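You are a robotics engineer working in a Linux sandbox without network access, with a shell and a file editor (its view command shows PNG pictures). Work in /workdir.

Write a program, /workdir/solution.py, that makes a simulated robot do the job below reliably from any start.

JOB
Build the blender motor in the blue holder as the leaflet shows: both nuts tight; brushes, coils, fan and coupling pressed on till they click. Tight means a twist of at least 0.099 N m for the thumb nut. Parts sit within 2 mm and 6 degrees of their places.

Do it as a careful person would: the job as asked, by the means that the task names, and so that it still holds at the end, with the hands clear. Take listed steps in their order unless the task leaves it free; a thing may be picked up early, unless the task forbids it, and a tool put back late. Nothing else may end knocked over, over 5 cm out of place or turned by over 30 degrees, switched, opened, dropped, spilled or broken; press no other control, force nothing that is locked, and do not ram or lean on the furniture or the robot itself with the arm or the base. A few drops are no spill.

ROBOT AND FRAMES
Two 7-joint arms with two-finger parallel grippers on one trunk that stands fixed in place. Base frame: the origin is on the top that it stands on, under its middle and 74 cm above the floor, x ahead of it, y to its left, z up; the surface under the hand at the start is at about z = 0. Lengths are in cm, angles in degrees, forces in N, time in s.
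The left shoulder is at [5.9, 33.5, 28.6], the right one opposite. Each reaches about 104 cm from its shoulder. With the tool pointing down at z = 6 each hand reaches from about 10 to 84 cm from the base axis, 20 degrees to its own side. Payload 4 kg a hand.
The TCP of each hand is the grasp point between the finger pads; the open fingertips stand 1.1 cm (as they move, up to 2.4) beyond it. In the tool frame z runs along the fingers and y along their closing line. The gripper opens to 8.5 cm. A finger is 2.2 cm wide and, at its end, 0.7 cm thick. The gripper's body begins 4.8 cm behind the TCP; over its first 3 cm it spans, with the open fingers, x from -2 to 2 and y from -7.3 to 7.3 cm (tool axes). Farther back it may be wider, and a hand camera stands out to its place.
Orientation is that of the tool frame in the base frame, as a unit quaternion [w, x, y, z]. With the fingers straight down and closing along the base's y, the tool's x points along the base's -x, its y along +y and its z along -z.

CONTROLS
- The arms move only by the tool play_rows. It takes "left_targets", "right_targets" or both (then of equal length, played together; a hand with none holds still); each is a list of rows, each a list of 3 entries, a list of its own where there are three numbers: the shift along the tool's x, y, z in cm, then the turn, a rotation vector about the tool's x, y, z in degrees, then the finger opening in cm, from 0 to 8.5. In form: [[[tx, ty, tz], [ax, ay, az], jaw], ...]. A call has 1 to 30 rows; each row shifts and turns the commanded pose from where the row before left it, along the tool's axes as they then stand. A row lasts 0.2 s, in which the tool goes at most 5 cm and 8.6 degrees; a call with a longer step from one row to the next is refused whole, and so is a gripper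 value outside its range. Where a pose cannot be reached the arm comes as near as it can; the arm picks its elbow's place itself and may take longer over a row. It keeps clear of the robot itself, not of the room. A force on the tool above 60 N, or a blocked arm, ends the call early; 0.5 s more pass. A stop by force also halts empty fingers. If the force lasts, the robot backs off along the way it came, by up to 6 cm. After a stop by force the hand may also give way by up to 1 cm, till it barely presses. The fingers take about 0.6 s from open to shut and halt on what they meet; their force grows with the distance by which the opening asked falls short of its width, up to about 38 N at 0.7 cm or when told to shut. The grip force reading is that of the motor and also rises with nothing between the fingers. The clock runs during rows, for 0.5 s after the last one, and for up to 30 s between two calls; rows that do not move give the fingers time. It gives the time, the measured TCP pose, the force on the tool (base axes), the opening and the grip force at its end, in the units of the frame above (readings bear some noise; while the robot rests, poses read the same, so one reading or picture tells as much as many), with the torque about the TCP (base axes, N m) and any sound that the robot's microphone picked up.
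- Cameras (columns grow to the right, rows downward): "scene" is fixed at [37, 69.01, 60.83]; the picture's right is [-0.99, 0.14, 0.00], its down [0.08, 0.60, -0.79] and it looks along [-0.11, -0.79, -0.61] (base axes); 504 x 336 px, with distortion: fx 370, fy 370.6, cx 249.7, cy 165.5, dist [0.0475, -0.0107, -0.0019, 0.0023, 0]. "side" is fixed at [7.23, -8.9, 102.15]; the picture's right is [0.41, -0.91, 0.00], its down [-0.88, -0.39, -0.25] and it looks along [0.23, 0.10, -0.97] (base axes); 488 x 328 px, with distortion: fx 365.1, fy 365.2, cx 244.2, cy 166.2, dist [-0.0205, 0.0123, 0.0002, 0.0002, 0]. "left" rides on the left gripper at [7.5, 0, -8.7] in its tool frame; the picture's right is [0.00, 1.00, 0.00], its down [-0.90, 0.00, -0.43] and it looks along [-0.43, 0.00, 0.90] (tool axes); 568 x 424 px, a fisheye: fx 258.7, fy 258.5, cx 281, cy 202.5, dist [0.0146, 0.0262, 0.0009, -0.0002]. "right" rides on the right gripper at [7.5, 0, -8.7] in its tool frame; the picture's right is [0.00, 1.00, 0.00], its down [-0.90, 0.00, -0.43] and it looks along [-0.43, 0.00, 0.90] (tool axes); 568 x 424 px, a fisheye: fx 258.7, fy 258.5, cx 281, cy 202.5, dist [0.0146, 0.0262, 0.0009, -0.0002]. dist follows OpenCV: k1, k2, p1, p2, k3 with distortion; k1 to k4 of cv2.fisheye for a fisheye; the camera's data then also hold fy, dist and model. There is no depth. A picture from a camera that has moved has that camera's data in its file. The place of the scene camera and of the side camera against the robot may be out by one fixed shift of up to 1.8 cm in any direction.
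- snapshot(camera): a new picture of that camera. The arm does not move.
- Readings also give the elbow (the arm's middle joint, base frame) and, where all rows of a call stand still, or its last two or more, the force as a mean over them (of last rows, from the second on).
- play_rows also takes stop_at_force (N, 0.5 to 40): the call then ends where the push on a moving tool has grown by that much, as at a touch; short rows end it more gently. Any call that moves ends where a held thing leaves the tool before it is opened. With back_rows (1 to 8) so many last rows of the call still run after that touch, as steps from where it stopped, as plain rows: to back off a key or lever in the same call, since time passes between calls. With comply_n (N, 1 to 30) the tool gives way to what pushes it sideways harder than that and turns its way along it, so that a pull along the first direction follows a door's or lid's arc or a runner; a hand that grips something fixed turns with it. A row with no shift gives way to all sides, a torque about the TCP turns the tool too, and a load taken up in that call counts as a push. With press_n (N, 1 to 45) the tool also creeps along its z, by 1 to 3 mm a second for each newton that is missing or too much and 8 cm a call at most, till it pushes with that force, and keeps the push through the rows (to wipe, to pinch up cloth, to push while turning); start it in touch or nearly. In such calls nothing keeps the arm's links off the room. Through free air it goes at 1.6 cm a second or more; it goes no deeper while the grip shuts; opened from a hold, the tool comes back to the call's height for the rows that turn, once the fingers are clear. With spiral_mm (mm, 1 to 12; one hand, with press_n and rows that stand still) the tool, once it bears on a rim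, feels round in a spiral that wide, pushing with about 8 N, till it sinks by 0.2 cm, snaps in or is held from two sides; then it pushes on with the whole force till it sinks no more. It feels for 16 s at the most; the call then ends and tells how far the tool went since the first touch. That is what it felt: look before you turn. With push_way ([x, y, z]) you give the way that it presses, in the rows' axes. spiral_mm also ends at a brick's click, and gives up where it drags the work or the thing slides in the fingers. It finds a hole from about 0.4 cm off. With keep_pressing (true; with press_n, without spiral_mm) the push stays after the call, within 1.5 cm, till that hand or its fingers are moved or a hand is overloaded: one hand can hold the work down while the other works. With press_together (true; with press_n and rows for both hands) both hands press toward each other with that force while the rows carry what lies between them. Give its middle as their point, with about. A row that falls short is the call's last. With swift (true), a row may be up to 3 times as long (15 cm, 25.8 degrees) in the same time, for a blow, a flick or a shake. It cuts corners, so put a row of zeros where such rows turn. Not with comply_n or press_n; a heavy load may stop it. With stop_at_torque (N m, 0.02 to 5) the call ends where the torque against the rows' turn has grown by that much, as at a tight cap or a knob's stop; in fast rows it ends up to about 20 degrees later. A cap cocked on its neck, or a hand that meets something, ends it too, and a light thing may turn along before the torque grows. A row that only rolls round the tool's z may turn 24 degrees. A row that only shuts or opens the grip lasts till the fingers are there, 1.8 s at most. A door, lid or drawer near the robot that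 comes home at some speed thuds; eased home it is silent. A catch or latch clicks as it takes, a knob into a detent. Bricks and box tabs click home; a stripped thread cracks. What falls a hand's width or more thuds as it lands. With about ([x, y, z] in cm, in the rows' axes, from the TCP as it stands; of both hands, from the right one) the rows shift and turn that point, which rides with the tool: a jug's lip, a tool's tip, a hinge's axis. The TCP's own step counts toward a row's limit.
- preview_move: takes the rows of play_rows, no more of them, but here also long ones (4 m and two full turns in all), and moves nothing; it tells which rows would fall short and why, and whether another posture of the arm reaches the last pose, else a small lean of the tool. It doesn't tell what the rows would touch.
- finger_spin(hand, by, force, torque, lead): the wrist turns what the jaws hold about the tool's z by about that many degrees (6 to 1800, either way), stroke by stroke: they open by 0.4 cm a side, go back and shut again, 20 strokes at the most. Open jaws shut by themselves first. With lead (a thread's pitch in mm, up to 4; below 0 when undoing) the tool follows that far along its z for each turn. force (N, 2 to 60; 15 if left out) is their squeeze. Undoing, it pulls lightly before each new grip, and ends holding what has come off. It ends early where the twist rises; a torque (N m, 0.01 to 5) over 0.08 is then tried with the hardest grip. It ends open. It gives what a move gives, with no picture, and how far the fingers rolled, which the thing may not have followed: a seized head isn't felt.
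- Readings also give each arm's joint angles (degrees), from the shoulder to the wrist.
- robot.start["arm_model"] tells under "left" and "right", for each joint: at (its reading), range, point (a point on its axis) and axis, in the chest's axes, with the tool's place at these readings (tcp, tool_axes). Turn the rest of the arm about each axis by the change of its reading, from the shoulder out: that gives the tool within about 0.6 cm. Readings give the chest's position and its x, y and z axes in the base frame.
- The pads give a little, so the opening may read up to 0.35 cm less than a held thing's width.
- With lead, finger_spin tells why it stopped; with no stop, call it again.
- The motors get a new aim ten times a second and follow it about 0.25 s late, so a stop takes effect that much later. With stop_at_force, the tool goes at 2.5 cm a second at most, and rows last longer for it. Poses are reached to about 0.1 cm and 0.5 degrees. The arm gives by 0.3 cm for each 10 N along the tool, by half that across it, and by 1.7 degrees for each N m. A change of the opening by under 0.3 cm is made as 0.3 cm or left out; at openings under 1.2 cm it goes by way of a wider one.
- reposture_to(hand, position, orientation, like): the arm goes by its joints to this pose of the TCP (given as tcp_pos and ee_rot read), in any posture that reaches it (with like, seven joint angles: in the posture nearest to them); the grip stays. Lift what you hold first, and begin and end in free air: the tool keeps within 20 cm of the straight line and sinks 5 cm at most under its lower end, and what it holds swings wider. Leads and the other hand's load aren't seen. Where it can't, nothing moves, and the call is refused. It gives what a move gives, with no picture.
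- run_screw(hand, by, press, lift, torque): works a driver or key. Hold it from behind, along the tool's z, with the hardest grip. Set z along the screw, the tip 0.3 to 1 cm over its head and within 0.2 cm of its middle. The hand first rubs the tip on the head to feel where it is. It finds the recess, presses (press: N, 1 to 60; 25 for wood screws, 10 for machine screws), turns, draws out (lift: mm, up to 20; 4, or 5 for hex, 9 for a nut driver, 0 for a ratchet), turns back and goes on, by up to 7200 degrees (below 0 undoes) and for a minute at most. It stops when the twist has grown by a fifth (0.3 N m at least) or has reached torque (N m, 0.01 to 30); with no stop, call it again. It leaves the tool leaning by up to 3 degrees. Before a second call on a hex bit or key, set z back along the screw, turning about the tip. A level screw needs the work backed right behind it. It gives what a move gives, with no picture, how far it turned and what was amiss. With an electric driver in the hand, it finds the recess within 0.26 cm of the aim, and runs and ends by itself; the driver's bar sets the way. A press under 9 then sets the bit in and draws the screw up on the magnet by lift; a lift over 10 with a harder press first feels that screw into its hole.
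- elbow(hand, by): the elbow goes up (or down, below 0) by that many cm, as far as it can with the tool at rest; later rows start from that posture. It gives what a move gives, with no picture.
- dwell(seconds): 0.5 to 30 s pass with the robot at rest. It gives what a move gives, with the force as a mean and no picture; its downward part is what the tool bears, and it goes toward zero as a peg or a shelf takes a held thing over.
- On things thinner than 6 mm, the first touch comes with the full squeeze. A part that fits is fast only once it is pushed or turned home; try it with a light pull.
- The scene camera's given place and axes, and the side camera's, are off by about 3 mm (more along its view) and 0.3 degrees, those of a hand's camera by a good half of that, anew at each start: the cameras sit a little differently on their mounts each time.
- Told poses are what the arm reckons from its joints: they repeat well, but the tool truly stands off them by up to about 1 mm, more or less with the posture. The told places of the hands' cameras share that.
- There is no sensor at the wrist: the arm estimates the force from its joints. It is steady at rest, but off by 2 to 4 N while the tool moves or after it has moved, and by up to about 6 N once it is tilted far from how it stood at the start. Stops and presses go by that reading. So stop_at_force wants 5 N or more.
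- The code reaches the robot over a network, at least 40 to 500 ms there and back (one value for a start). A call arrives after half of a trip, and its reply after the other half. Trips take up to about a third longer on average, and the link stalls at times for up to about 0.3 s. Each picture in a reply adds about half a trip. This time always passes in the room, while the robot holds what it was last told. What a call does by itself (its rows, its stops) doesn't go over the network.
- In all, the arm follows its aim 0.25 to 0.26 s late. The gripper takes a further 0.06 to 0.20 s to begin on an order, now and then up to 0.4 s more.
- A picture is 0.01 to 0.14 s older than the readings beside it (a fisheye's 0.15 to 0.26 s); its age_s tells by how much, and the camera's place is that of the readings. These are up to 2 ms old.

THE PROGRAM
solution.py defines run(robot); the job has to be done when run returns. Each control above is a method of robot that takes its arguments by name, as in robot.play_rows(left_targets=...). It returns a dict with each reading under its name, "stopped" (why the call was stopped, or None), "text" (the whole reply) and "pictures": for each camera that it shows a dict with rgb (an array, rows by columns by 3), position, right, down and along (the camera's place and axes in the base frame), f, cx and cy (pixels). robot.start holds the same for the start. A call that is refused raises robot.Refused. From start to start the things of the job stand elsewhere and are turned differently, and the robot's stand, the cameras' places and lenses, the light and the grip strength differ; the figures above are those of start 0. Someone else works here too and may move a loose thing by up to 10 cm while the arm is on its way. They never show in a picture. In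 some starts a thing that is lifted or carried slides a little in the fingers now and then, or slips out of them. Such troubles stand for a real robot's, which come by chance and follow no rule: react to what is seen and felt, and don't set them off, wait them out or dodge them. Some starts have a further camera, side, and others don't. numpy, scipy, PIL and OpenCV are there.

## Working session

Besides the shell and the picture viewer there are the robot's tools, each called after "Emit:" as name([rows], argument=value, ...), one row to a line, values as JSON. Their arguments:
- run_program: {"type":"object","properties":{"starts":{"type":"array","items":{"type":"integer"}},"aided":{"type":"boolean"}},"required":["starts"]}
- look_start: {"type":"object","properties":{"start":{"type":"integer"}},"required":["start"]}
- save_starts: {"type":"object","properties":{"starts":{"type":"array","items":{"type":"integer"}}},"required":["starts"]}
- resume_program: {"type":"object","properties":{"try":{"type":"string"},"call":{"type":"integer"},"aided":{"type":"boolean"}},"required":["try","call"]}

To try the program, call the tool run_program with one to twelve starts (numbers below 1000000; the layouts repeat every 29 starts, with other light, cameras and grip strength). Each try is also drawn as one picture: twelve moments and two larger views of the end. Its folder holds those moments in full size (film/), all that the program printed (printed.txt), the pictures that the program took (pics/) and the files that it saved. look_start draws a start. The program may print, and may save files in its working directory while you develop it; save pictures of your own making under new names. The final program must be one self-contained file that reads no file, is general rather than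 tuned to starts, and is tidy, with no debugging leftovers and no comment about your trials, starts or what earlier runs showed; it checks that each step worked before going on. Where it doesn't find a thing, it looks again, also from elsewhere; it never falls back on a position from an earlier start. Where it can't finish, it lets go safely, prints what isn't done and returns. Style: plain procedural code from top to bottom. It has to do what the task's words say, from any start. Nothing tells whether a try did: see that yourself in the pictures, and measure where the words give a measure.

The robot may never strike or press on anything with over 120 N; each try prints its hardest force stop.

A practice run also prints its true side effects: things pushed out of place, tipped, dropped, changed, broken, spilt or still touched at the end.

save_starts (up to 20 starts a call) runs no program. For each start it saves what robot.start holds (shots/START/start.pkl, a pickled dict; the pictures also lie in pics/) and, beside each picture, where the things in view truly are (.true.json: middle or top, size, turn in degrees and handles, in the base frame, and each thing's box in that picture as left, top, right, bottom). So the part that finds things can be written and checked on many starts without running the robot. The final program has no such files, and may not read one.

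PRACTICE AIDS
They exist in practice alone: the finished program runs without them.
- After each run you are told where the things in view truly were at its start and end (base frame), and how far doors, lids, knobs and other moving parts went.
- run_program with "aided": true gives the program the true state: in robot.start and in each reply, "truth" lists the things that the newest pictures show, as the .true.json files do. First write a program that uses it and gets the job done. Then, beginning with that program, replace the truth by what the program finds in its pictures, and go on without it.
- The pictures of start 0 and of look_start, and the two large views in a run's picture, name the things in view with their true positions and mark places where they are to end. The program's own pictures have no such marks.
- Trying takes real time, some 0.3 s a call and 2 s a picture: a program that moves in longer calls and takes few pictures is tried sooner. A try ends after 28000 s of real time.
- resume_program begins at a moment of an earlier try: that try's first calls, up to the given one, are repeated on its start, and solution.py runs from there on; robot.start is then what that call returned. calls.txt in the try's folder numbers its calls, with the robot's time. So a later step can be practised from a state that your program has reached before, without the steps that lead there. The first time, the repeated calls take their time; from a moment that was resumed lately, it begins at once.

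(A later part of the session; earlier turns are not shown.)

Emit:
run_program(starts=[284,255,288,230,228,254,265,266,267,268,269,272], aided=true)

```text
start 284: the program ran to its end; ended at 3141 s after 1340 calls; force stops 0; side effects: none; picture: runs/037_start284/film.png
truly, at the start (base frame, cm): wound stator middle [20.4, 30.4, 2.5], turned -77.0 degrees; wound rotor middle [35.9, 0.2, 6.7], turned -84.0 degrees; brush plate middle [22.6, 20.6, 1.3], turned -77.0 degrees; bridge bracket middle [29.7, 32.4, 1.6], turned -77.0 degrees; shaft bearing middle [20.8, -26.1, 0.8], turned -63.0 degrees; long spacer middle [23.7, -31.9, 1.4], turned -63.0 degrees; short spacer middle [26.7, -37.7, 0.9], turned -63.0 degrees; shaft bearing middle [26.3, -23.3, 0.8], turned -63.0 degrees; long spacer middle [29.3, -29.1, 1.4], turned -63.0 degrees; short spacer middle [32.2, -34.9, 0.9], turned -63.0 degrees; thumb nut middle [31.8, -20.5, 1.1], turned -63.0 degrees; carbon brush middle [47.6, 21.1, 0.6], turned 144.0 degrees; choke coil middle [27.2, 16.8, 1.0], turned 64.0 degrees; thumb nut middle [34.8, -26.2, 1.1], turned -63.0 degrees; carbon brush middle [15.4, 7.3, 0.6], turned 39.0 degrees; choke coil middle [45.1, -6.5, 0.6], turned -169.0 degrees
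truly, at the end (base frame, cm): wound stator middle [25.1, 0.0, 4.4], turned -89.0 degrees; wound rotor middle [25.0, 0.1, 6.8], turned -61.0 degrees; brush plate middle [25.1, 0.0, 6.9], turned -89.0 degrees; bridge bracket middle [25.1, 0.0, 8.2], turned -89.0 degrees; shaft bearing middle [25.0, 0.1, 9.4], turned -59.0 degrees; long spacer middle [25.0, 2.3, 2.1], turned -66.0 degrees; shaft bearing middle [25.0, 0.1, 1.5], turned -59.0 degrees; long spacer middle [25.1, -2.2, 2.1], turned -67.0 degrees; short spacer middle [25.1, -2.2, 6.2], turned 14.0 degrees; thumb nut middle [25.1, -2.2, 9.7], turned -122.0 degrees; carbon brush middle [26.9, 0.1, 7.4], turned 90.0 degrees; choke coil middle [27.2, 0.1, 9.5], turned -91.0 degrees; thumb nut middle [25.0, 2.3, 9.7], turned -144.0 degrees; carbon brush middle [23.2, 0.0, 7.4], turned -89.0 degrees; choke coil middle [22.9, 0.0, 9.5], turned -44.0 degrees; cooling fan middle [25.0, 0.1, 11.4], turned -61.0 degrees
The motor is built.

start 255: the program ran to its end; ended at 2689 s after 1334 calls; force stops 0; side effects: none; picture: runs/037_start255/film.png
truly, at the start (base frame, cm): wound stator middle [20.4, 30.4, 2.5], turned -77.0 degrees; wound rotor middle [35.9, 0.2, 6.7], turned -84.0 degrees; brush plate middle [22.6, 20.6, 1.3], turned -77.0 degrees; bridge bracket middle [29.7, 32.4, 1.6], turned -77.0 degrees; shaft bearing middle [20.8, -26.1, 0.8], turned -63.0 degrees; long spacer middle [23.7, -31.9, 1.4], turned -63.0 degrees; short spacer middle [26.7, -37.7, 0.9], turned -63.0 degrees; shaft bearing middle [26.3, -23.3, 0.8], turned -63.0 degrees; long spacer middle [29.3, -29.1, 1.4], turned -63.0 degrees; short spacer middle [32.2, -34.8, 0.9], turned -63.0 degrees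; thumb nut middle [31.8, -20.4, 1.1], turned -63.0 degrees; carbon brush middle [47.6, 21.1, 0.6], turned 144.0 degrees; choke coil middle [27.2, 16.8, 1.0], turned 64.0 degrees; thumb nut middle [34.8, -26.2, 1.1], turned -63.0 degrees; carbon brush middle [15.4, 7.3, 0.6], turned 39.0 degrees; choke coil middle [45.1, -6.5, 0.6], turned -169.0 degrees
truly, at the end (base frame, cm): wound stator middle [25.0, 0.0, 4.4], turned -91.0 degrees; wound rotor middle [25.1, 0.0, 6.8], turned -50.0 degrees; brush plate middle [25.1, 0.0, 6.9], turned -91.0 degrees; bridge bracket middle [25.0, 0.0, 8.2], turned -90.0 degrees; shaft bearing middle [25.1, 0.0, 9.4], turned -61.0 degrees; long spacer middle [25.0, -2.2, 2.1], turned -66.0 degrees; shaft bearing middle [25.1, 0.0, 1.5], turned -61.0 degrees; long spacer middle [25.1, 2.3, 2.1], turned -68.0 degrees; carbon brush middle [23.2, 0.0, 7.4], turned 88.0 degrees; choke coil middle [27.2, 0.0, 9.5], turned 119.0 degrees; thumb nut middle [25.0, -2.2, 9.7], turned -124.0 degrees; carbon brush middle [26.9, 0.0, 7.4], turned -91.0 degrees; choke coil middle [22.9, 0.0, 9.5], turned -16.0 degrees; cooling fan middle [25.1, 0.0, 11.4], turned -59.0 degrees; star coupling middle [25.0, 0.0, 12.9], turned -13.0 degrees
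The motor is built.

start 288: the program ran to its end; ended at 2652 s after 1409 calls; force stops 0; side effects: none; picture: runs/037_start288/film.png
truly, at the start (base frame, cm): wound stator middle [79.5, 3.5, 2.5], turned 180.0 degrees; wound rotor middle [50.8, -9.8, 6.7], turned 176.0 degrees; brush plate middle [69.5, 3.5, 1.3], turned 180.0 degrees; bridge bracket middle [79.5, -6.0, 1.6], turned 180.0 degrees; shaft bearing middle [29.6, 5.6, 0.8], turned -175.0 degrees; long spacer middle [23.1, 4.9, 1.4], turned -175.0 degrees; short spacer middle [16.6, 4.3, 0.9], turned -175.0 degrees; shaft bearing middle [30.1, -0.6, 0.8], turned -175.0 degrees; long spacer middle [23.7, -1.2, 1.4], turned -175.0 degrees; short spacer middle [17.2, -1.8, 0.9], turned -175.0 degrees; thumb nut middle [30.7, -6.8, 1.1], turned -175.0 degrees; carbon brush middle [88.0, -2.7, 0.6], turned -112.0 degrees; choke coil middle [72.2, 8.1, 1.0], turned 55.0 degrees; thumb nut middle [24.3, -7.4, 1.1], turned -175.0 degrees; carbon brush middle [86.1, -14.5, 0.6], turned -31.0 degrees; choke coil middle [22.9, -16.3, 0.6], turned 166.0 degrees
truly, at the end (base frame, cm): wound stator middle [50.1, 5.0, 4.4], turned 0.0 degrees; wound rotor middle [50.0, 5.0, 6.8], turned -168.0 degrees; brush plate middle [50.0, 5.0, 6.9], turned 180.0 degrees; bridge bracket middle [50.1, 5.0, 8.2], turned 180.0 degrees; shaft bearing middle [50.0, 5.0, 1.5], turned 134.0 degrees; long spacer middle [47.8, 5.0, 2.1], turned 146.0 degrees; shaft bearing middle [50.1, 5.0, 9.4], turned -121.0 degrees; long spacer middle [52.3, 5.0, 2.1], turned -124.0 degrees; thumb nut middle [47.8, 5.0, 9.7], turned -175.0 degrees; carbon brush middle [50.0, 3.1, 7.4], turned 0.0 degrees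; choke coil middle [50.1, 2.8, 9.5], turned 170.0 degrees; thumb nut middle [52.3, 5.0, 9.7], turned -175.0 degrees; carbon brush middle [50.1, 6.8, 7.4], turned 0.0 degrees; choke coil middle [50.1, 7.1, 9.5], turned -23.0 degrees; cooling fan middle [50.0, 5.0, 11.4], turned 180.0 degrees; star coupling middle [50.0, 5.0, 12.9], turned -120.0 degrees
The motor is built.

start 230: the program ran to its end; ended at 2821 s after 1414 calls; force stops 0; side effects: none; picture: runs/037_start230/film.png
truly, at the start (base frame, cm): wound stator middle [79.5, 3.5, 2.5], turned 180.0 degrees; wound rotor middle [50.8, -9.8, 6.7], turned 176.0 degrees; brush plate middle [69.5, 3.5, 1.3], turned 180.0 degrees; bridge bracket middle [79.5, -6.0, 1.6], turned 180.0 degrees; shaft bearing middle [29.6, 5.6, 0.8], turned -175.0 degrees; long spacer middle [23.1, 4.9, 1.4], turned -175.0 degrees; short spacer middle [16.6, 4.3, 0.9], turned -175.0 degrees; shaft bearing middle [30.1, -0.6, 0.8], turned -175.0 degrees; long spacer middle [23.7, -1.2, 1.4], turned -175.0 degrees; short spacer middle [17.2, -1.8, 0.9], turned -175.0 degrees; thumb nut middle [30.7, -6.8, 1.1], turned -175.0 degrees; carbon brush middle [88.0, -2.7, 0.6], turned -112.0 degrees; choke coil middle [72.2, 8.1, 1.0], turned 55.0 degrees; thumb nut middle [24.3, -7.4, 1.1], turned -175.0 degrees; carbon brush middle [86.1, -14.5, 0.6], turned -31.0 degrees; choke coil middle [22.9, -16.3, 0.6], turned 166.0 degrees
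truly, at the end (base frame, cm): wound stator middle [50.0, 5.0, 4.4], turned 0.0 degrees; wound rotor middle [50.0, 5.0, 6.8], turned -167.0 degrees; brush plate middle [50.1, 5.0, 6.9], turned 180.0 degrees; bridge bracket middle [50.0, 5.0, 8.2], turned 180.0 degrees; shaft bearing middle [50.0, 5.0, 1.5], turned 133.0 degrees; long spacer middle [52.3, 5.0, 2.1], turned 133.0 degrees; short spacer middle [52.3, 5.0, 6.2], turned 171.0 degrees; shaft bearing middle [50.0, 5.0, 9.4], turned -120.0 degrees; long spacer middle [47.8, 5.0, 2.1], turned -142.0 degrees; short spacer middle [47.8, 5.0, 6.2], turned -166.0 degrees; thumb nut middle [52.3, 5.0, 9.7], turned -171.0 degrees; carbon brush middle [50.1, 6.8, 7.4], turned 0.0 degrees; choke coil middle [50.0, 7.1, 9.5], turned 167.0 degrees; thumb nut middle [47.8, 5.0, 9.7], turned -168.0 degrees; carbon brush middle [50.1, 3.1, 7.4], turned 0.0 degrees; choke coil middle [50.0, 2.8, 9.5], turned 4.0 degrees
The motor is built.

start 228: the program ran to its end; ended at 2463 s after 1205 calls; force stops 0; side effects: none; picture: runs/037_start228/film.png
truly, at the start (base frame, cm): wound stator middle [80.7, 2.5, 2.5], turned -179.0 degrees; wound rotor middle [49.7, -10.7, 6.7], turned 169.0 degrees; brush plate middle [70.7, 2.2, 1.3], turned -179.0 degrees; bridge bracket middle [80.9, -7.0, 1.6], turned -179.0 degrees; shaft bearing middle [28.7, 0.5, 0.8], turned 173.0 degrees; long spacer middle [22.2, 1.2, 1.4], turned 173.0 degrees; short spacer middle [15.7, 2.0, 0.9], turned 173.0 degrees; shaft bearing middle [27.9, -5.7, 0.8], turned 173.0 degrees; long spacer middle [21.5, -4.9, 1.4], turned 173.0 degrees; short spacer middle [15.0, -4.2, 0.9], turned 173.0 degrees; thumb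 nut middle [27.2, -11.8, 1.1], turned 173.0 degrees; carbon brush middle [36.8, 9.8, 0.6], turned 106.0 degrees; choke coil middle [24.1, 23.5, 0.6], turned 15.0 degrees; thumb nut middle [20.7, -11.1, 1.1], turned 173.0 degrees; carbon brush middle [69.4, -10.6, 1.2], turned -109.0 degrees; choke coil middle [31.8, 1.4, 1.0], turned 108.0 degrees
truly, at the end (base frame, cm): wound stator middle [50.1, 5.0, 4.4], turned 0.0 degrees; wound rotor middle [50.1, 5.0, 6.8], turned 179.0 degrees; brush plate middle [50.1, 4.9, 6.9], turned -180.0 degrees; bridge bracket middle [50.1, 4.9, 8.2], turned -180.0 degrees; shaft bearing middle [50.1, 5.0, 1.5], turned 120.0 degrees; long spacer middle [47.8, 5.0, 2.1], turned 129.0 degrees; short spacer middle [47.8, 5.0, 6.2], turned 160.0 degrees; shaft bearing middle [50.1, 5.0, 9.4], turned -150.0 degrees; long spacer middle [52.3, 5.0, 2.1], turned -126.0 degrees; short spacer middle [52.3, 4.9, 6.2], turned -165.0 degrees; thumb nut middle [47.8, 5.0, 9.7], turned 173.0 degrees; carbon brush middle [50.1, 6.8, 7.4], turned 0.0 degrees; choke coil middle [50.1, 7.1, 9.5], turned -11.0 degrees; thumb nut middle [52.3, 5.0, 9.7], turned -169.0 degrees; carbon brush middle [50.1, 3.1, 7.4], turned -180.0 degrees; choke coil middle [50.1, 2.8, 9.5], turned -120.0 degrees
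The motor is built.

start 254: the program ran to its end; ended at 2590 s after 1379 calls; force stops 0; side effects: none; picture: runs/037_start254/film.png
truly, at the start (base frame, cm): wound stator middle [79.0, 6.0, 2.5], turned 164.0 degrees; wound rotor middle [45.8, -11.1, 6.7], turned 170.0 degrees; brush plate middle [69.4, 8.7, 1.3], turned 164.0 degrees; bridge bracket middle [76.5, -3.1, 1.6], turned 164.0 degrees; shaft bearing middle [25.4, 7.4, 0.8], turned -179.0 degrees; long spacer middle [18.9, 7.3, 1.4], turned -179.0 degrees; short spacer middle [12.4, 7.2, 0.9], turned -179.0 degrees; shaft bearing middle [25.5, 1.2, 0.8], turned -179.0 degrees; long spacer middle [19.0, 1.1, 1.4], turned -179.0 degrees; short spacer middle [12.5, 1.0, 0.9], turned -179.0 degrees; thumb nut middle [25.6, -5.0, 1.1], turned -179.0 degrees; carbon brush middle [41.6, 19.5, 0.6], turned 100.0 degrees; choke coil middle [32.3, 14.7, 0.6], turned -164.0 degrees; thumb nut middle [19.1, -5.1, 1.1], turned -179.0 degrees; carbon brush middle [43.8, -3.8, 0.6], turned -89.0 degrees; choke coil middle [9.6, -19.7, 0.6], turned 23.0 degrees
truly, at the end (base frame, cm): wound stator middle [45.0, 5.0, 4.4], turned 179.0 degrees; wound rotor middle [45.0, 5.0, 6.8], turned -177.0 degrees; brush plate middle [45.0, 5.0, 6.9], turned 179.0 degrees; bridge bracket middle [45.0, 5.0, 8.2], turned 179.0 degrees; shaft bearing middle [45.0, 5.0, 1.5], turned 119.0 degrees; long spacer middle [42.8, 5.1, 2.1], turned 138.0 degrees; shaft bearing middle [45.0, 5.0, 9.4], turned 149.0 degrees; long spacer middle [47.3, 5.0, 2.1], turned 126.0 degrees; thumb nut middle [42.8, 5.1, 9.7], turned -174.0 degrees; carbon brush middle [45.1, 6.8, 7.4], turned -1.0 degrees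; choke coil middle [45.0, 2.8, 9.5], turned -165.0 degrees; thumb nut middle [47.3, 5.0, 9.7], turned -174.0 degrees; carbon brush middle [45.0, 3.1, 7.4], turned -1.0 degrees; choke coil middle [45.1, 7.1, 9.5], turned 72.0 degrees; cooling fan middle [45.0, 5.0, 11.4], turned 180.0 degrees; star coupling middle [45.0, 5.0, 12.9], turned -134.0 degrees
The motor is built.

start 265: the program ran to its end; ended at 2886 s after 1241 calls; force stops 0; side effects: none; picture: runs/037_start265/film.png
truly, at the start (base frame, cm): wound stator middle [29.1, 34.3, 2.5], turned -118.0 degrees; wound rotor middle [38.8, -0.6, 6.7], turned -86.0 degrees; brush plate middle [24.3, 25.5, 1.3], turned -118.0 degrees; bridge bracket middle [37.4, 29.7, 1.6], turned -118.0 degrees; shaft bearing middle [24.0, -19.0, 0.8], turned -106.0 degrees; long spacer middle [22.2, -25.3, 1.4], turned -106.0 degrees; short spacer middle [20.4, -31.5, 0.9], turned -106.0 degrees; shaft bearing middle [30.0, -20.7, 0.8], turned -106.0 degrees; long spacer middle [28.2, -27.0, 1.4], turned -106.0 degrees; short spacer middle [26.4, -33.2, 0.9], turned -106.0 degrees; thumb nut middle [35.9, -22.4, 1.1], turned -106.0 degrees; carbon brush middle [14.3, 9.5, 0.6], turned 175.0 degrees; choke coil middle [33.2, -21.2, 1.0], turned 151.0 degrees; thumb nut middle [34.1, -28.7, 1.1], turned -106.0 degrees; carbon brush middle [20.4, 6.8, 0.6], turned 123.0 degrees; choke coil middle [45.6, 2.1, 0.6], turned -148.0 degrees
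truly, at the end (base frame, cm): wound stator middle [25.0, 0.0, 4.4], turned -91.0 degrees; wound rotor middle [25.0, 0.0, 6.8], turned -102.0 degrees; brush plate middle [25.0, 0.0, 6.9], turned -91.0 degrees; bridge bracket middle [25.0, 0.0, 8.2], turned -91.0 degrees; shaft bearing middle [25.0, 0.0, 1.5], turned -110.0 degrees; long spacer middle [25.0, 2.3, 2.1], turned -110.0 degrees; short spacer middle [25.0, 2.3, 6.2], turned -31.0 degrees; shaft bearing middle [25.0, 0.0, 9.4], turned -120.0 degrees; long spacer middle [25.0, -2.2, 2.1], turned -110.0 degrees; short spacer middle [25.0, -2.2, 6.2], turned -31.0 degrees; thumb nut middle [25.0, 2.3, 9.7], turned 173.0 degrees; carbon brush middle [23.2, 0.0, 7.4], turned 89.0 degrees; choke coil middle [22.8, 0.1, 9.5], turned 92.0 degrees; thumb nut middle [25.0, -2.2, 9.7], turned -172.0 degrees; carbon brush middle [26.9, 0.0, 7.4], turned 89.0 degrees; choke coil middle [27.1, 0.0, 9.5], turned 101.0 degrees
The motor is built.

start 266: the program ran to its end; ended at 2517 s after 1219 calls; force stops 0; side effects: none; picture: runs/037_start266/film.png
truly, at the start (base frame, cm): wound stator middle [81.7, 10.9, 2.5], turned -165.0 degrees; wound rotor middle [50.4, -9.8, 6.7], turned -167.0 degrees; brush plate middle [72.0, 8.3, 1.3], turned -165.0 degrees; bridge bracket middle [84.1, 1.7, 1.6], turned -165.0 degrees; shaft bearing middle [29.8, 10.1, 0.8], turned 174.0 degrees; long spacer middle [23.4, 10.7, 1.4], turned 174.0 degrees; short spacer middle [16.9, 11.4, 0.9], turned 174.0 degrees; shaft bearing middle [29.2, 3.9, 0.8], turned 174.0 degrees; long spacer middle [22.7, 4.6, 1.4], turned 174.0 degrees; short spacer middle [16.3, 5.2, 0.9], turned 174.0 degrees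; thumb nut middle [28.6, -2.3, 1.1], turned 174.0 degrees; carbon brush middle [70.4, 1.0, 1.0], turned 96.0 degrees; choke coil middle [20.4, -1.3, 1.0], turned 10.0 degrees; thumb nut middle [22.1, -1.6, 1.1], turned 174.0 degrees; carbon brush middle [66.8, 9.3, 1.2], turned 105.0 degrees; choke coil middle [21.5, -17.4, 0.6], turned -100.0 degrees
truly, at the end (base frame, cm): wound stator middle [50.0, 5.0, 4.4], turned -1.0 degrees; wound rotor middle [50.0, 5.0, 6.8], turned -159.0 degrees; brush plate middle [50.0, 5.0, 6.9], turned 179.0 degrees; bridge bracket middle [50.0, 5.0, 8.2], turned 179.0 degrees; shaft bearing middle [50.0, 5.0, 1.5], turned 120.0 degrees; long spacer middle [52.3, 5.0, 2.1], turned 139.0 degrees; short spacer middle [52.2, 5.0, 6.2], turned 179.0 degrees; shaft bearing middle [50.0, 5.0, 9.4], turned 150.0 degrees; long spacer middle [47.8, 5.0, 2.1], turned 141.0 degrees; short spacer middle [47.8, 5.0, 6.2], turned -180.0 degrees; thumb nut middle [52.3, 5.0, 9.7], turned 167.0 degrees; carbon brush middle [50.0, 6.9, 7.4], turned -1.0 degrees; choke coil middle [50.0, 7.2, 9.5], turned 76.0 degrees; thumb nut middle [47.8, 5.0, 9.7], turned -97.0 degrees; carbon brush middle [50.0, 3.2, 7.4], turned -1.0 degrees; choke coil middle [50.0, 2.9, 9.5], turned 27.0 degrees
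The motor is built.

start 267: the program ran to its end; ended at 2576 s after 1155 calls; force stops 0; side effects: none; picture: runs/037_start267/film.png
truly, at the start (base frame, cm): wound stator middle [87.3, 17.9, 2.5], turned 162.0 degrees; wound rotor middle [54.1, -0.4, 6.7], turned -180.0 degrees; brush plate middle [77.8, 21.0, 1.3], turned 162.0 degrees; bridge bracket middle [84.4, 8.8, 1.6], turned 162.0 degrees; shaft bearing middle [31.3, 20.3, 0.8], turned -177.0 degrees; long spacer middle [24.8, 20.0, 1.4], turned -177.0 degrees; short spacer middle [18.3, 19.6, 0.9], turned -177.0 degrees; shaft bearing middle [31.7, 14.1, 0.8], turned -177.0 degrees; long spacer middle [25.2, 13.8, 1.4], turned -177.0 degrees; short spacer middle [18.7, 13.4, 0.9], turned -177.0 degrees; thumb nut middle [32.0, 7.9, 1.1], turned -177.0 degrees; carbon brush middle [44.3, 23.8, 0.6], turned 162.0 degrees; choke coil middle [66.9, -10.8, 0.6], turned 41.0 degrees; thumb nut middle [25.5, 7.6, 1.1], turned -177.0 degrees; carbon brush middle [42.8, 18.6, 0.6], turned 90.0 degrees; choke coil middle [77.9, 14.3, 1.0], turned 134.0 degrees
truly, at the end (base frame, cm): wound stator middle [55.1, 10.0, 4.4], turned -180.0 degrees; wound rotor middle [55.1, 10.0, 6.8], turned -166.0 degrees; brush plate middle [55.1, 10.0, 6.9], turned -180.0 degrees; bridge bracket middle [55.1, 10.0, 8.2], turned -180.0 degrees; shaft bearing middle [55.0, 10.0, 9.4], turned 179.0 degrees; long spacer middle [57.3, 10.0, 2.1], turned 144.0 degrees; short spacer middle [57.3, 10.0, 6.2], turned -165.0 degrees; shaft bearing middle [55.0, 10.0, 1.5], turned 135.0 degrees; long spacer middle [52.8, 10.0, 2.1], turned 142.0 degrees; short spacer middle [52.8, 10.0, 6.2],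 turned -165.0 degrees; thumb nut middle [52.8, 10.0, 9.7], turned 83.0 degrees; carbon brush middle [55.1, 11.8, 7.4], turned 0.0 degrees; choke coil middle [55.1, 7.8, 9.5], turned -8.0 degrees; thumb nut middle [57.3, 10.0, 9.7], turned 64.0 degrees; carbon brush middle [55.1, 8.1, 7.4], turned 0.0 degrees; choke coil middle [55.1, 12.1, 9.5], turned 32.0 degrees
The motor is built.

start 268: the program ran to its end; ended at 2817 s after 1312 calls; force stops 0; side effects: none; picture: runs/037_start268/film.png
truly, at the start (base frame, cm): wound stator middle [76.4, 7.5, 2.5], turned 180.0 degrees; wound rotor middle [45.8, 2.0, 6.7], turned -179.0 degrees; brush plate middle [66.4, 7.5, 1.3], turned 180.0 degrees; bridge bracket middle [76.4, -2.0, 1.6], turned 180.0 degrees; shaft bearing middle [27.0, 10.2, 0.8], turned 180.0 degrees; long spacer middle [20.5, 10.2, 1.4], turned -180.0 degrees; short spacer middle [14.0, 10.2, 0.9], turned -180.0 degrees; shaft bearing middle [27.0, 4.0, 0.8], turned 180.0 degrees; long spacer middle [20.5, 4.0, 1.4], turned -180.0 degrees; short spacer middle [14.0, 4.0, 0.9], turned -180.0 degrees; thumb nut middle [27.0, -2.2, 1.1], turned -180.0 degrees; carbon brush middle [40.3, -8.3, 0.6], turned 141.0 degrees; choke coil middle [56.6, 9.3, 0.6], turned 152.0 degrees; thumb nut middle [20.5, -2.2, 1.1], turned -180.0 degrees; carbon brush middle [45.2, -5.9, 0.6], turned 155.0 degrees; choke coil middle [3.8, 6.6, 0.6], turned 34.0 degrees
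truly, at the end (base frame, cm): wound stator middle [45.0, 10.0, 4.4], turned 179.0 degrees; wound rotor middle [45.0, 10.0, 6.8], turned -165.0 degrees; brush plate middle [45.0, 10.0, 6.9], turned 179.0 degrees; bridge bracket middle [45.0, 10.0, 8.2], turned 179.0 degrees; shaft bearing middle [45.0, 9.9, 1.5], turned 120.0 degrees; long spacer middle [47.2, 10.0, 2.1], turned 144.0 degrees; shaft bearing middle [45.0, 10.0, 9.4], turned 149.0 degrees; long spacer middle [42.8, 10.0, 2.1], turned 161.0 degrees; thumb nut middle [47.3, 9.9, 9.7], turned -168.0 degrees; carbon brush middle [45.0, 8.1, 7.4], turned 0.0 degrees; choke coil middle [45.0, 12.2, 9.5], turned -117.0 degrees; thumb nut middle [42.8, 10.0, 9.7], turned -168.0 degrees; carbon brush middle [45.0, 11.8, 7.4], turned -1.0 degrees; choke coil middle [45.0, 7.9, 9.5], turned -3.0 degrees; cooling fan middle [45.0, 10.0, 11.4], turned -150.0 degrees; star coupling middle [45.0, 10.0, 12.9], turned -60.0 degrees
The motor is built.

start 269: the program ran to its end; ended at 2556 s after 1201 calls; force stops 0; side effects: none; picture: runs/037_start269/film.png
truly, at the start (base frame, cm): wound stator middle [80.5, 17.8, 2.5], turned 174.0 degrees; wound rotor middle [51.1, -0.9, 6.7], turned -179.0 degrees; brush plate middle [70.6, 18.8, 1.3], turned 174.0 degrees; bridge bracket middle [79.6, 8.4, 1.6], turned 174.0 degrees; shaft bearing middle [24.8, 13.6, 0.8], turned -156.0 degrees; long spacer middle [18.9, 10.9, 1.4], turned -156.0 degrees; short spacer middle [12.9, 8.3, 0.9], turned -156.0 degrees; shaft bearing middle [27.3, 7.9, 0.8], turned -156.0 degrees; long spacer middle [21.4, 5.3, 1.4], turned -156.0 degrees; short spacer middle [15.4, 2.6, 0.9], turned -156.0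 degrees; thumb nut middle [29.8, 2.2, 1.1], turned -156.0 degrees; carbon brush middle [22.3, 10.2, 1.0], turned -160.0 degrees; choke coil middle [73.8, 15.3, 1.0], turned -114.0 degrees; thumb nut middle [23.9, -0.4, 1.1], turned -156.0 degrees; carbon brush middle [41.1, 15.0, 0.6], turned 125.0 degrees; choke coil middle [17.0, -6.8, 1.0], turned -9.0 degrees
truly, at the end (base frame, cm): wound stator middle [50.1, 9.9, 4.4], turned -180.0 degrees; wound rotor middle [50.1, 10.0, 6.8], turned -163.0 degrees; brush plate middle [50.1, 10.0, 6.9], turned -180.0 degrees; bridge bracket middle [50.0, 10.0, 8.2], turned 180.0 degrees; shaft bearing middle [50.1, 9.9, 9.4], turned -180.0 degrees; long spacer middle [52.3, 10.0, 2.1], turned 179.0 degrees; short spacer middle [52.3, 9.9, 6.2], turned -148.0 degrees; shaft bearing middle [50.1, 10.0, 1.5], turned 149.0 degrees; long spacer middle [47.8, 10.0, 2.1], turned 170.0 degrees; short spacer middle [47.8, 10.0, 6.2], turned 180.0 degrees; thumb nut middle [47.8, 10.0, 9.7], turned 96.0 degrees; carbon brush middle [50.1, 11.8, 7.4], turned 0.0 degrees; choke coil middle [50.0, 7.8, 9.5], turned 31.0 degrees; thumb nut middle [52.3, 10.0, 9.7], turned -161.0 degrees; carbon brush middle [50.1, 8.1, 7.4], turned -180.0 degrees; choke coil middle [50.0, 12.1, 9.5], turned 16.0 degrees
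The motor is built.

start 272: the program ran to its end; ended at 2931 s after 1528 calls; force stops 0; side effects: none; picture: runs/037_start272/film.png
truly, at the start (base frame, cm): wound stator middle [19.0, -8.7, 2.5], turned -1.0 degrees; wound rotor middle [49.7, 7.9, 6.7], turned -2.0 degrees; brush plate middle [29.0, -8.8, 1.3], turned -1.0 degrees; bridge bracket middle [19.1, 0.8, 1.6], turned -1.0 degrees; shaft bearing middle [62.3, -13.7, 0.8], turned -16.0 degrees; long spacer middle [68.6, -15.5, 1.4], turned -16.0 degrees; short spacer middle [74.8, -17.3, 0.9], turned -16.0 degrees; shaft bearing middle [64.0, -7.7, 0.8], turned -16.0 degrees; long spacer middle [70.3, -9.5, 1.4], turned -16.0 degrees; short spacer middle [76.5, -11.3, 0.9], turned -16.0 degrees; thumb nut middle [65.8, -1.7, 1.1], turned -16.0 degrees; carbon brush middle [28.1, 25.1, 0.6], turned 63.0 degrees; choke coil middle [26.2, 5.2, 1.4], turned -105.0 degrees; thumb nut middle [72.0, -3.5, 1.1], turned -16.0 degrees; carbon brush middle [69.8, 7.4, 0.6], turned -95.0 degrees; choke coil middle [52.3, 1.5, 0.6], turned -1.0 degrees
truly, at the end (base frame, cm): wound stator middle [50.1, -5.0, 4.4], turned 0.0 degrees; wound rotor middle [50.1, -5.0, 6.8], turned -16.0 degrees; brush plate middle [50.0, -5.0, 6.9], turned 0.0 degrees; bridge bracket middle [50.1, -5.0, 8.2], turned 180.0 degrees; shaft bearing middle [50.1, -5.0, 9.4], turned -1.0 degrees; long spacer middle [52.3, -5.0, 2.1], turned -5.0 degrees; short spacer middle [52.3, -5.0, 6.2], turned 58.0 degrees; shaft bearing middle [50.0, -5.0, 1.5], turned -30.0 degrees; long spacer middle [47.8, -5.0, 2.1], turned 1.0 degrees; thumb nut middle [47.8, -5.0, 9.7], turned -81.0 degrees; carbon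 brush middle [50.0, -3.2, 7.4], turned -1.0 degrees; choke coil middle [50.1, -2.9, 9.5], turned -165.0 degrees; thumb nut middle [52.3, -5.0, 9.7], turned 34.0 degrees; carbon brush middle [50.0, -6.9, 7.4], turned 179.0 degrees; choke coil middle [50.0, -7.2, 9.5], turned -15.0 degrees; cooling fan middle [50.1, -5.0, 11.4], turned -30.0 degrees
The motor is built.
```

```bash
cd /workdir/runs; for d in 037_start*; do echo "== $d"; grep -E "TROUBLE|forget|plan drag|draw_back short|refused|leant|thud|crack" $d/log.txt | cut -c1-130 | head -12; done; cat 037_start272/printed.txt | head; tail -5 037_start272/calls.txt | cut -c1-200
```

```text
== 037_start228
forget short spacer [15.83  1.92  0.9 ]
TROUBLE the short spacer is not where it was
== 037_start230
TROUBLE the stator did not go in
forget brush [69.01 25.04  1.84]
TROUBLE the brush slipped out
plan drag coil right [ 1.25 -2.17  0.  ] [ 0.3   0.17 -0.94] [0.81 0.47 0.34]
forget coil [73.39  6.08  1.01]
TROUBLE there is no way to take the coil
== 037_start254
forget brush [45.38 20.02 10.84]
TROUBLE the brush slipped out
TROUBLE the coil did not go in
== 037_start255
plan drag coil right [0.  2.5 0. ] [-0.  0. -1.] [ 1. -0. -0.]
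forget coil [27.16 19.28  1.01]
TROUBLE there is no way to take the coil
== 037_start265
== 037_start266
== 037_start267
== 037_start268
draw_back short [-0.03  0.06  3.08]
forget coil [59.95 22.02  1.92]
TROUBLE the coil slipped out
== 037_start269
== 037_start272
forget brush [ 48.03 -17.01   0.79]
TROUBLE the brush is not where it was
forget brush [21.01 24.96  4.76]
TROUBLE the brush slipped out
TROUBLE the coil did not go in
== 037_start284
forget nut [ 31.84 -20.44   1.1 ]
TROUBLE the fingers did not get hold of the nut
== 037_start288
forget bridge [79.54 -6.07  1.55]
TROUBLE something near the brush has moved
TROUBLE the coil did not go in
The motor is built.
1524 2920.1 s play_rows
1525 2922.7 s reposture_to
1526 2925.3 s reposture_to
1527 2928.0 s reposture_to
1528 2930.7 s reposture_to
```

View /workdir/runs/037_start284/film.png

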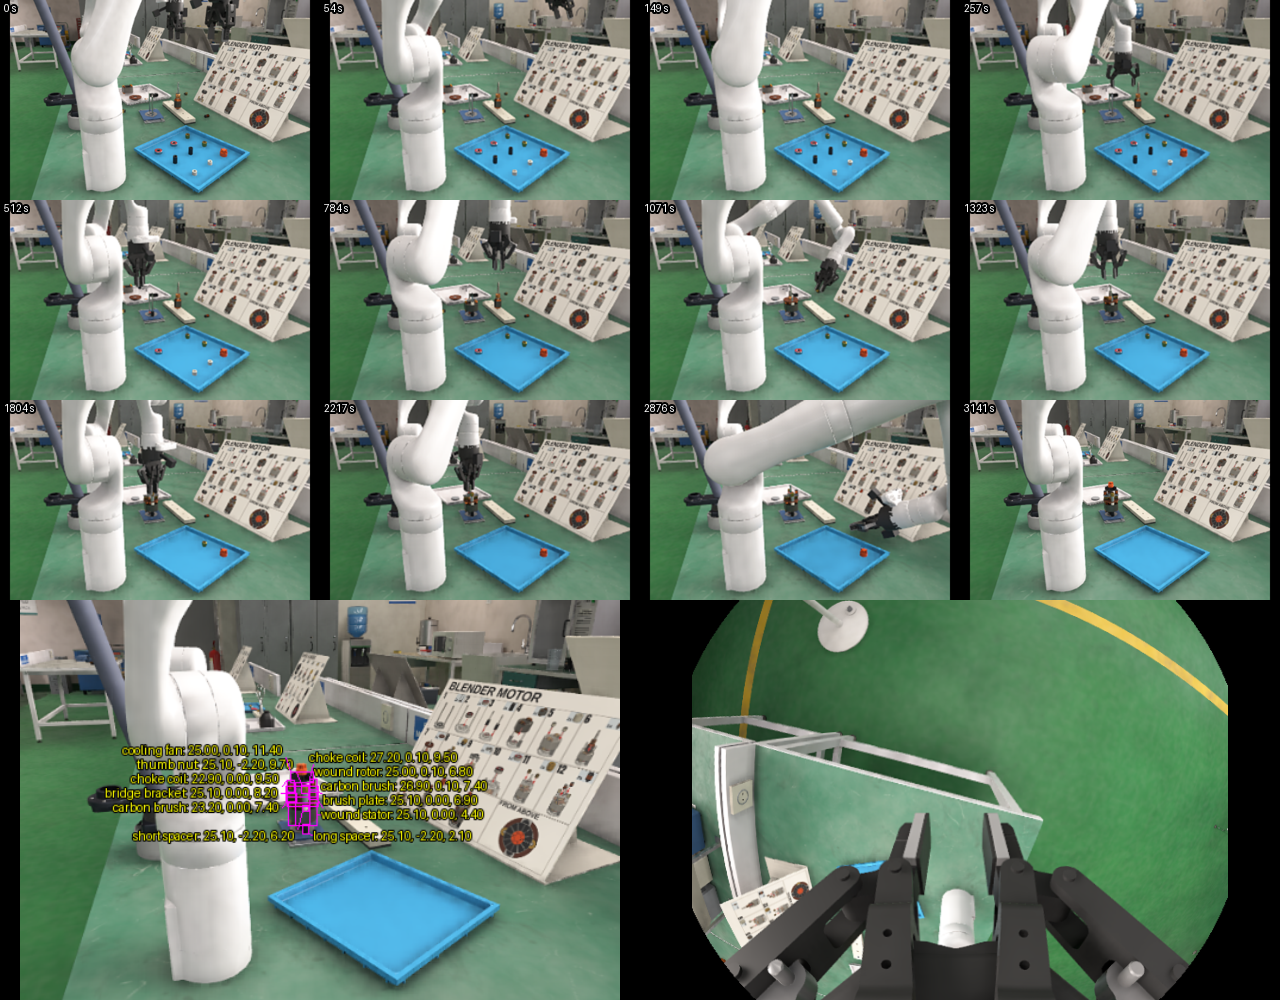

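```bash
cd /workdir/runs; for d in 037_start254 037_start272 037_start288; do echo "== $d"; n=$(grep -n "TROUBLE the coil did not go in" $d/log.txt | head -1 | cut -d: -f1); s=$(head -$n $d/log.txt | grep -n "=== step" | tail -1 | cut -d: -f1); sed -n "${s},${n}p" $d/log.txt | grep -v -E "^   \. " | cut -c1-200 | awk 'NR<22 || NR>1000'; done
```

```text
== 037_start254
=== step coil 1 call 1063
plan coil ('left', array([1.27, 0.  , 0.  , 0.45, 0.82, 0.9 ]), 'to', array([45.,  3.,  9.]), array([-0., -0.,  1.]))
fit coil [185, 186] [48.02 19.05 -0.03] moved [-0.06  0.07  0.  ] [ 0.   -0.    0.62] q 0.759
fit coil [185, 186, 187] [48.01 19.04 -0.03] moved [-0.   -0.01  0.  ] [ 0.   -0.   -0.03] q 0.713
slid? [ 0.    0.01 -0.2 ] [[-0.03 -2.31]] 0.478
grip coil 189 moved [0. 0. 0.] q 0.478 | wide [ 0.52 -0.01  0.3 ] [-0.   -0.85 -0.01] q 0.431 | true [0.1  0.04 0.13] 1
fit holder [188, 189] [45.11  5.04  0.  ] moved [ 0.15 -0.07  0.  ] [0.   0.   0.21] q 0.731
truth choke coil off [-0.01 -0.06 -0.14] tilt 1 yaw 15.0 z [9.0, 11.1] | host [-0.1  2.2  1.8] tilt 0 [7.1, 9.4]
left [ 0.   -0.03  0.53] mouth 1.0 0 0
slid? [ 0.    0.01 -0.19] [[-0.03 -2.17]] 0.494
grip coil 191 moved [0. 0. 0.] q 0.494 | wide [ 0.03 -0.    0.13] [ 0.   -1.53 -0.  ] q 0.527 | true [0.04 0.02 0.09] 1
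fit holder [190, 191] [45.09  5.03  0.  ] moved [-0.01 -0.01  0.  ] [0.   0.   0.08] q 0.824
truth choke coil off [-0.05 -0.1  -0.15] tilt 1 yaw 15.0 z [9.0, 11.1] | host [-0.09  2.2   1.8 ] tilt 0 [7.1, 9.4]
left [0.06 0.02 0.55] mouth 1.0 0 0
truth choke coil off [ 0.02 -0.08 -0.14] tilt 1 yaw 15.0 z [9.0, 11.1] | host [-0.09  2.1   1.8 ] tilt 0 [7.1, 9.4]
left [-0.02  0.1   0.53] mouth 1.0 0.11 0
truth choke coil off [-0.05 -0.13 -0.14] tilt 1 yaw 15.0 z [9.0, 11.1] | host [-0.09  2.4   1.8 ] tilt 0 [7.1, 9.4]
left [ 0.06 -0.15  0.54] mouth 1.0 -0.11 0
slid? [ 0.01  0.01 -0.18] [[-0.08 -2.07]] 0.507
grip coil 193 moved [0. 0. 0.] q 0.507 | wide [0.56 0.   0.29] [0.   1.12 0.  ] q 0.392 | true [ 0.15 -0.01  0.15] 1
fit holder [192, 193] [45.09  5.07  0.  ] moved [-0.01  0.03  0.  ] [-0.    0.   -0.04] q 0.758
== 037_start272
=== step coil 2 call 1311
plan coil ('right', array([1.28, 0.  , 0.  , 0.45, 0.82, 0.9 ]), 'to', array([50., -3.,  9.]), array([-0., -0.,  1.]))
fit coil [229, 230] [ 44.98 -16.93  -0.03] moved [ 0.01  0.05 -0.  ] [-0.  -0.  -0.1] q 0.721
fit coil [229, 230, 231] [ 44.97 -16.93  -0.03] moved [-0. -0.  0.] [-0.   -0.    0.14] q 0.69
slid? [ 0.   -0.01 -0.07] [[ 0.14 -0.78]] 0.413
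grip coil 233 moved [0. 0. 0.] q 0.413 | wide [ 0.46 -0.01  0.31] [ 0.01 -0.85 -0.01] q 0.374 | true [0.04 0.04 0.08] 0
fit holder [232, 233] [50.   -4.98  0.  ] moved [0.   0.01 0.  ] [-0.   -0.   -0.13] q 0.623
truth choke coil off [-0.02 -0.05 -0.12] tilt 0 yaw 15.0 z [9.0, 11.1] | host [-0.  -2.3  1.8] tilt 0 [7.1, 9.4]
left [0.02 0.09 0.52] mouth 1.0 0 0
slid? [-0.01 -0.01 -0.08] [[-0.17 -0.78]] 0.434
grip coil 235 moved [0. 0. 0.] q 0.434 | wide [ 0.49 -0.01  0.31] [ 0.    0.15 -0.01] q 0.367 | true [-0.03  0.04  0.19] 0
fit holder [234, 235] [50.   -4.98  0.  ] moved [-0.  0.  0.] [-0.   -0.    0.11] q 0.746
truth choke coil off [-0.01 -0.03 -0.08] tilt 0 yaw 15.0 z [8.6, 10.7] | host [-0.01 -2.2   1.5 ] tilt 0 [7.1, 9.4]
left [ 0.02 -0.04  0.18] mouth 1.0 0 0
truth choke coil off [ 0.  -0.  -0.1] tilt 0 yaw 15.0 z [8.6, 10.7] | host [-0.01 -2.2   1.5 ] tilt 0 [7.1, 9.4]
left [ 0.01 -0.07  0.2 ] mouth 1.0 0.11 0
truth choke coil off [ 0.   -0.02 -0.14] tilt 0 yaw 15.0 z [9.0, 11.1] | host [-0.01 -2.4   1.8 ] tilt 0 [7.1, 9.4]
left [0.01 0.15 0.54] mouth 1.0 -0.11 0
slid? [-0.01 -0.01 -0.08] [[-0.22 -0.87]] 0.461
grip coil 237 moved [0. 0. 0.] q 0.461 | wide [-0.07 -0.01  0.16] [-0.01 -1.06  0.  ] q 0.5 | true [-0.03  0.01  0.16] 0
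fit holder [236, 237] [50.   -4.99  0.  ] moved [ 0.   -0.01  0.  ] [-0.  -0.  -0.2] q 0.603
== 037_start288
=== step coil 1 call 1164
plan coil ('right', array([1.36, 0.  , 0.  , 0.45, 0.82, 0.9 ]), 'to', array([50.,  7.,  8.]), array([ 0., -0.,  1.]))
fit coil [205, 206] [42.03 16.03 -0.03] moved [-0.06  0.02 -0.  ] [-0.    0.    0.65] q 0.718
fit coil [205, 206, 207] [42.04 16.03 -0.03] moved [ 0.01 -0.    0.  ] [-0.    0.    0.11] q 0.607
slid? [-0.03 -0.   -0.12] [[-0.66 -1.33]] 0.356
grip coil 209 moved [0. 0. 0.] q 0.356 | wide [ 0.48 -0.01  0.35] [-0.   -2.48 -0.01] q 0.371 | true [-0.1  -0.07 -0.07] 1
fit holder [208, 209] [49.97  5.06  0.  ] moved [-0.04  0.09  0.  ] [-0.   -0.   -0.14] q 0.65
truth choke coil off [-0.05  0.01  0.07] tilt 1 yaw 84.0 z [9.0, 11.1] | host [ 0.11 -2.4   1.8 ] tilt 0 [7.1, 9.4]
left [0.08 0.09 0.33] mouth 1.0 0 0
slid? [-0.02 -0.   -0.12] [[-0.47 -1.33]] 0.336
grip coil 211 moved [0. 0. 0.] q 0.336 | wide [0.51 0.   0.34] [-0.03 -1.43  0.  ] q 0.374 | true [-0.03  0.   -0.12] 0
fit holder [210, 211] [49.94  4.99  0.  ] moved [-0.03 -0.07  0.  ] [ 0.   -0.    0.12] q 0.684
truth choke coil off [-0.02 -0.02  0.07] tilt 0 yaw 84.0 z [9.0, 11.1] | host [ 0.1 -2.3  1.8] tilt 0 [7.1, 9.4]
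left [0.07 0.08 0.33] mouth 1.0 0 0
truth choke coil off [-0.01 -0.08  0.09] tilt 0 yaw 84.0 z [9.0, 11.1] | host [ 0.2 -2.1  1.8] tilt 0 [7.1, 9.4]
left [-0.04 -0.06  0.31] mouth 1.0 0.11 0
truth choke coil off [-0.01  0.01  0.09] tilt 0 yaw 84.0 z [9.0, 11.1] | host [ 0.1 -2.4  1.8] tilt 0 [7.1, 9.4]
left [0.06 0.15 0.31] mouth 1.0 -0.11 0
slid? [-0.03 -0.   -0.11] [[-0.67 -1.25]] 0.323
grip coil 213 moved [0. 0. 0.] q 0.323 | wide [ 0.51 -0.    0.34] [-0.02 -1.08 -0.  ] q 0.371 | true [-0.07 -0.04 -0.1 ] 0
fit holder [212, 213] [49.95  5.04  0.  ] moved [0.01 0.05 0.  ] [ 0.   -0.    0.04] q 0.681
```

```bash
cd /workdir/runs; d=037_start230; n=$(grep -n "TROUBLE the stator did not go in" $d/log.txt | head -1 | cut -d: -f1); s=$(head -$n $d/log.txt | grep -n "=== step" | tail -1 | cut -d: -f1); sed -n "${s},${n}p" $d/log.txt | grep -v -E "^   \. " | cut -c1-200 | head -24; d=037_start284;  n=$(grep -n "TROUBLE the fingers" $d/log.txt | head -1 | cut -d: -f1); sed -n "$((n-22)),$((n+3))p" $d/log.txt | cut -c1-220
```

```text
=== step stator 0 call 223
plan stator ('left', array([  5.7 ,   0.  , -22.  ,   0.  ,   0.75,   0.9 ]), 'to', array([50.,  5.,  2.]), array([ 0., -0.,  1.]))
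fit stator [45, 46] [79.57  3.45  0.4 ] moved [ 0.06 -0.2   0.  ] [0.   0.   0.65] q 0.618
fit plate [45, 46] [69.53  3.47  1.1 ] moved [ 0.11 -0.    0.  ] [0.   0.   0.01] q 0.783
fit bridge [45, 46] [79.54 -6.08  0.4 ] moved [0.01 0.02 0.  ] [ 0.    0.   -0.04] q 0.793
fit fan [45, 46] [69.52 -6.06  0.4 ] moved [ 0.14 -0.09  0.  ] [-0.   0.   0.3] q 0.744
fit brush [46] [ 86.78 -14.99   0.6 ] moved [ 0.02 -0.1  -0.  ] [-1.02 -0.   -0.  ] q 0.65
fit brush [45] [87.82 -3.49  0.6 ] moved [ 0.11 -0.12 -0.  ] [-2.37 -0.    0.  ] q 0.69
fit coil [45, 46] [73.06  7.45  1.01] moved [ 0.05  0.02 -0.  ] [ 0.08  0.   -0.  ] q 0.673
fit stator [45, 46, 47] [79.57  3.45  0.4 ] moved [ 0.01 -0.    0.  ] [0.   0.   0.04] q 0.616
slid? [-0.09  0.   -0.15] [[ 0.   -3.26]] 0.771
grip stator 49 moved [0. 0. 0.] q 0.771 | wide [ 0.14 -0.    0.08] [ 0.03 -3.73  0.02] q 0.789 | true [ 0.22 -0.05  0.14] 4
fit holder [48, 49] [49.97  4.97  0.  ] moved [0.   0.01 0.  ] [-0.    0.    0.07] q 0.614
truth wound stator off [ 0.07  0.01 -0.01] tilt 3 yaw 0.0 z [6.1, 10.6] | host [0. 0. 0.] tilt 3 [6.1, 10.6]
left [0.06 0.03 4.01] mouth 7.0 0 0
slid? [-0.07  0.01  0.01] [[-0.04 -0.55]] 0.752
grip stator 51 moved [0. 0. 0.] q 0.752 | wide [ 0.08 -0.   -0.07] [ 0.01 -3.28 -0.01] q 0.781 | true [ 0.16 -0.04  0.03] 4
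fit holder [50, 51] [49.98  4.97  0.  ] moved [0.01 0.01 0.  ] [-0.    0.   -0.24] q 0.521
truth wound stator off [ 0.12  0.02 -0.01] tilt 4 yaw 0.0 z [9.1, 13.7] | host [0. 0. 0.] tilt 4 [9.1, 13.7]
left [-0.11 -0.    7.01] mouth 7.0 0 0
truth wound stator off [ 0.1   0.04 -0.02] tilt 4 yaw 0.0 z [9.1, 13.6] | host [0. 0. 0.] tilt 4 [9.1, 13.6]
left [-0.09 -0.01  7.02] mouth 7.0 0.11 0
truth wound stator off [ 0.13  0.05 -0.04] tilt 3 yaw -1.0 z [9.1, 13.6] | host [0. 0. 0.] tilt 3 [9.1, 13.6]
left [ 0.1  -0.02  7.04] mouth 7.0 -0.11 0
   . 780 t1563 repo l 0  [51.86 32.99 49.48] F [-1.  0. -2.] w 2.29 0.1 [  0  15   0  55   0 100   0]  
   . 781 t1566 repo l 0  [54.26  3.44 30.4 ] F [-0. -1. -1.] w 2.29 0.1 [30 33 -4 62  3 80 -3]  
   . 782 t1568 repo l 0  [ 31.86 -20.39   8.94] F [-0. -0. -0.] w 2.29 0.1 [60 50 -7 70  7 60 -5]  
   . 783 t1569 play l 2  [ 31.99 -20.39   7.56] F [-0.  0.  0.] w 2.29 0.0   
   . 784 t1571 play l 3  [ 28.43 -22.17   7.49] F [-1. -2.  1.] w 2.29 0.0   
   . view 146 left
   . 786 t1573 play l 3  [ 31.93 -20.4    7.49] F [-1. -1. -1.] w 2.29 0.1   
   . view 147 left
fit nut [146, 147] [ 31.85 -20.44   0.4 ] moved [-0.04 -0.04 -0.  ] [0.   0.   0.26] q 0.682
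alike nut 0.701 0.593
fit nut [146, 147] [ 34.79 -26.18   0.4 ] moved [-0.06  0.02 -0.  ] [-0.  0. -0.] q 0.592
fit coil [146, 147] [44.14 -6.57  0.61] moved [0.   0.07 0.  ] [ 0.28 -0.    0.  ] q 0.715
   . 788 t1576 play l 2  [ 31.88 -20.43   5.97] F [-1. -1.  1.] w 2.29 0.0   
   . 789 t1578 play l 3 {'stop_at_force': 7} [ 31.88 -20.41   3.03] F [ 1. -1.  0.] w 2.29 0.0   
   . view 148 left
   wider nut 0.511 0.486 [ 0.03  0.01 -0.  ]
fit nut [146, 147, 148] [ 31.84 -20.44   0.4 ] moved [-0.01 -0.   -0.  ] [-0.    0.   -0.01] q 0.511
   colours nut 0.511 0.046
   . 791 t1582 play l 2  [ 31.87 -20.41   3.01] F [ 1. -1. -0.] w 0.0 36.0   
   . 792 t1583 play l 2  [ 31.87 -20.41   3.01] F [ 1. -1. -0.] w 2.21 0.1   
   . 793 t1586 play l 6  [ 31.89 -20.41   8.97] F [-1. -0. -0.] w 2.21 0.1   
forget nut [ 31.84 -20.44   1.1 ]
TROUBLE the fingers did not get hold of the nut
=== step nut 1 call 793
vantage [ 31.84 -20.44   1.1 ] (np.float64(6.169599488731348), 'left')
   . 794 t1588 play l 2  [ 31.89 -20.4    9.01] F [-1. -0. -1.] w 8.53 0.1   
```

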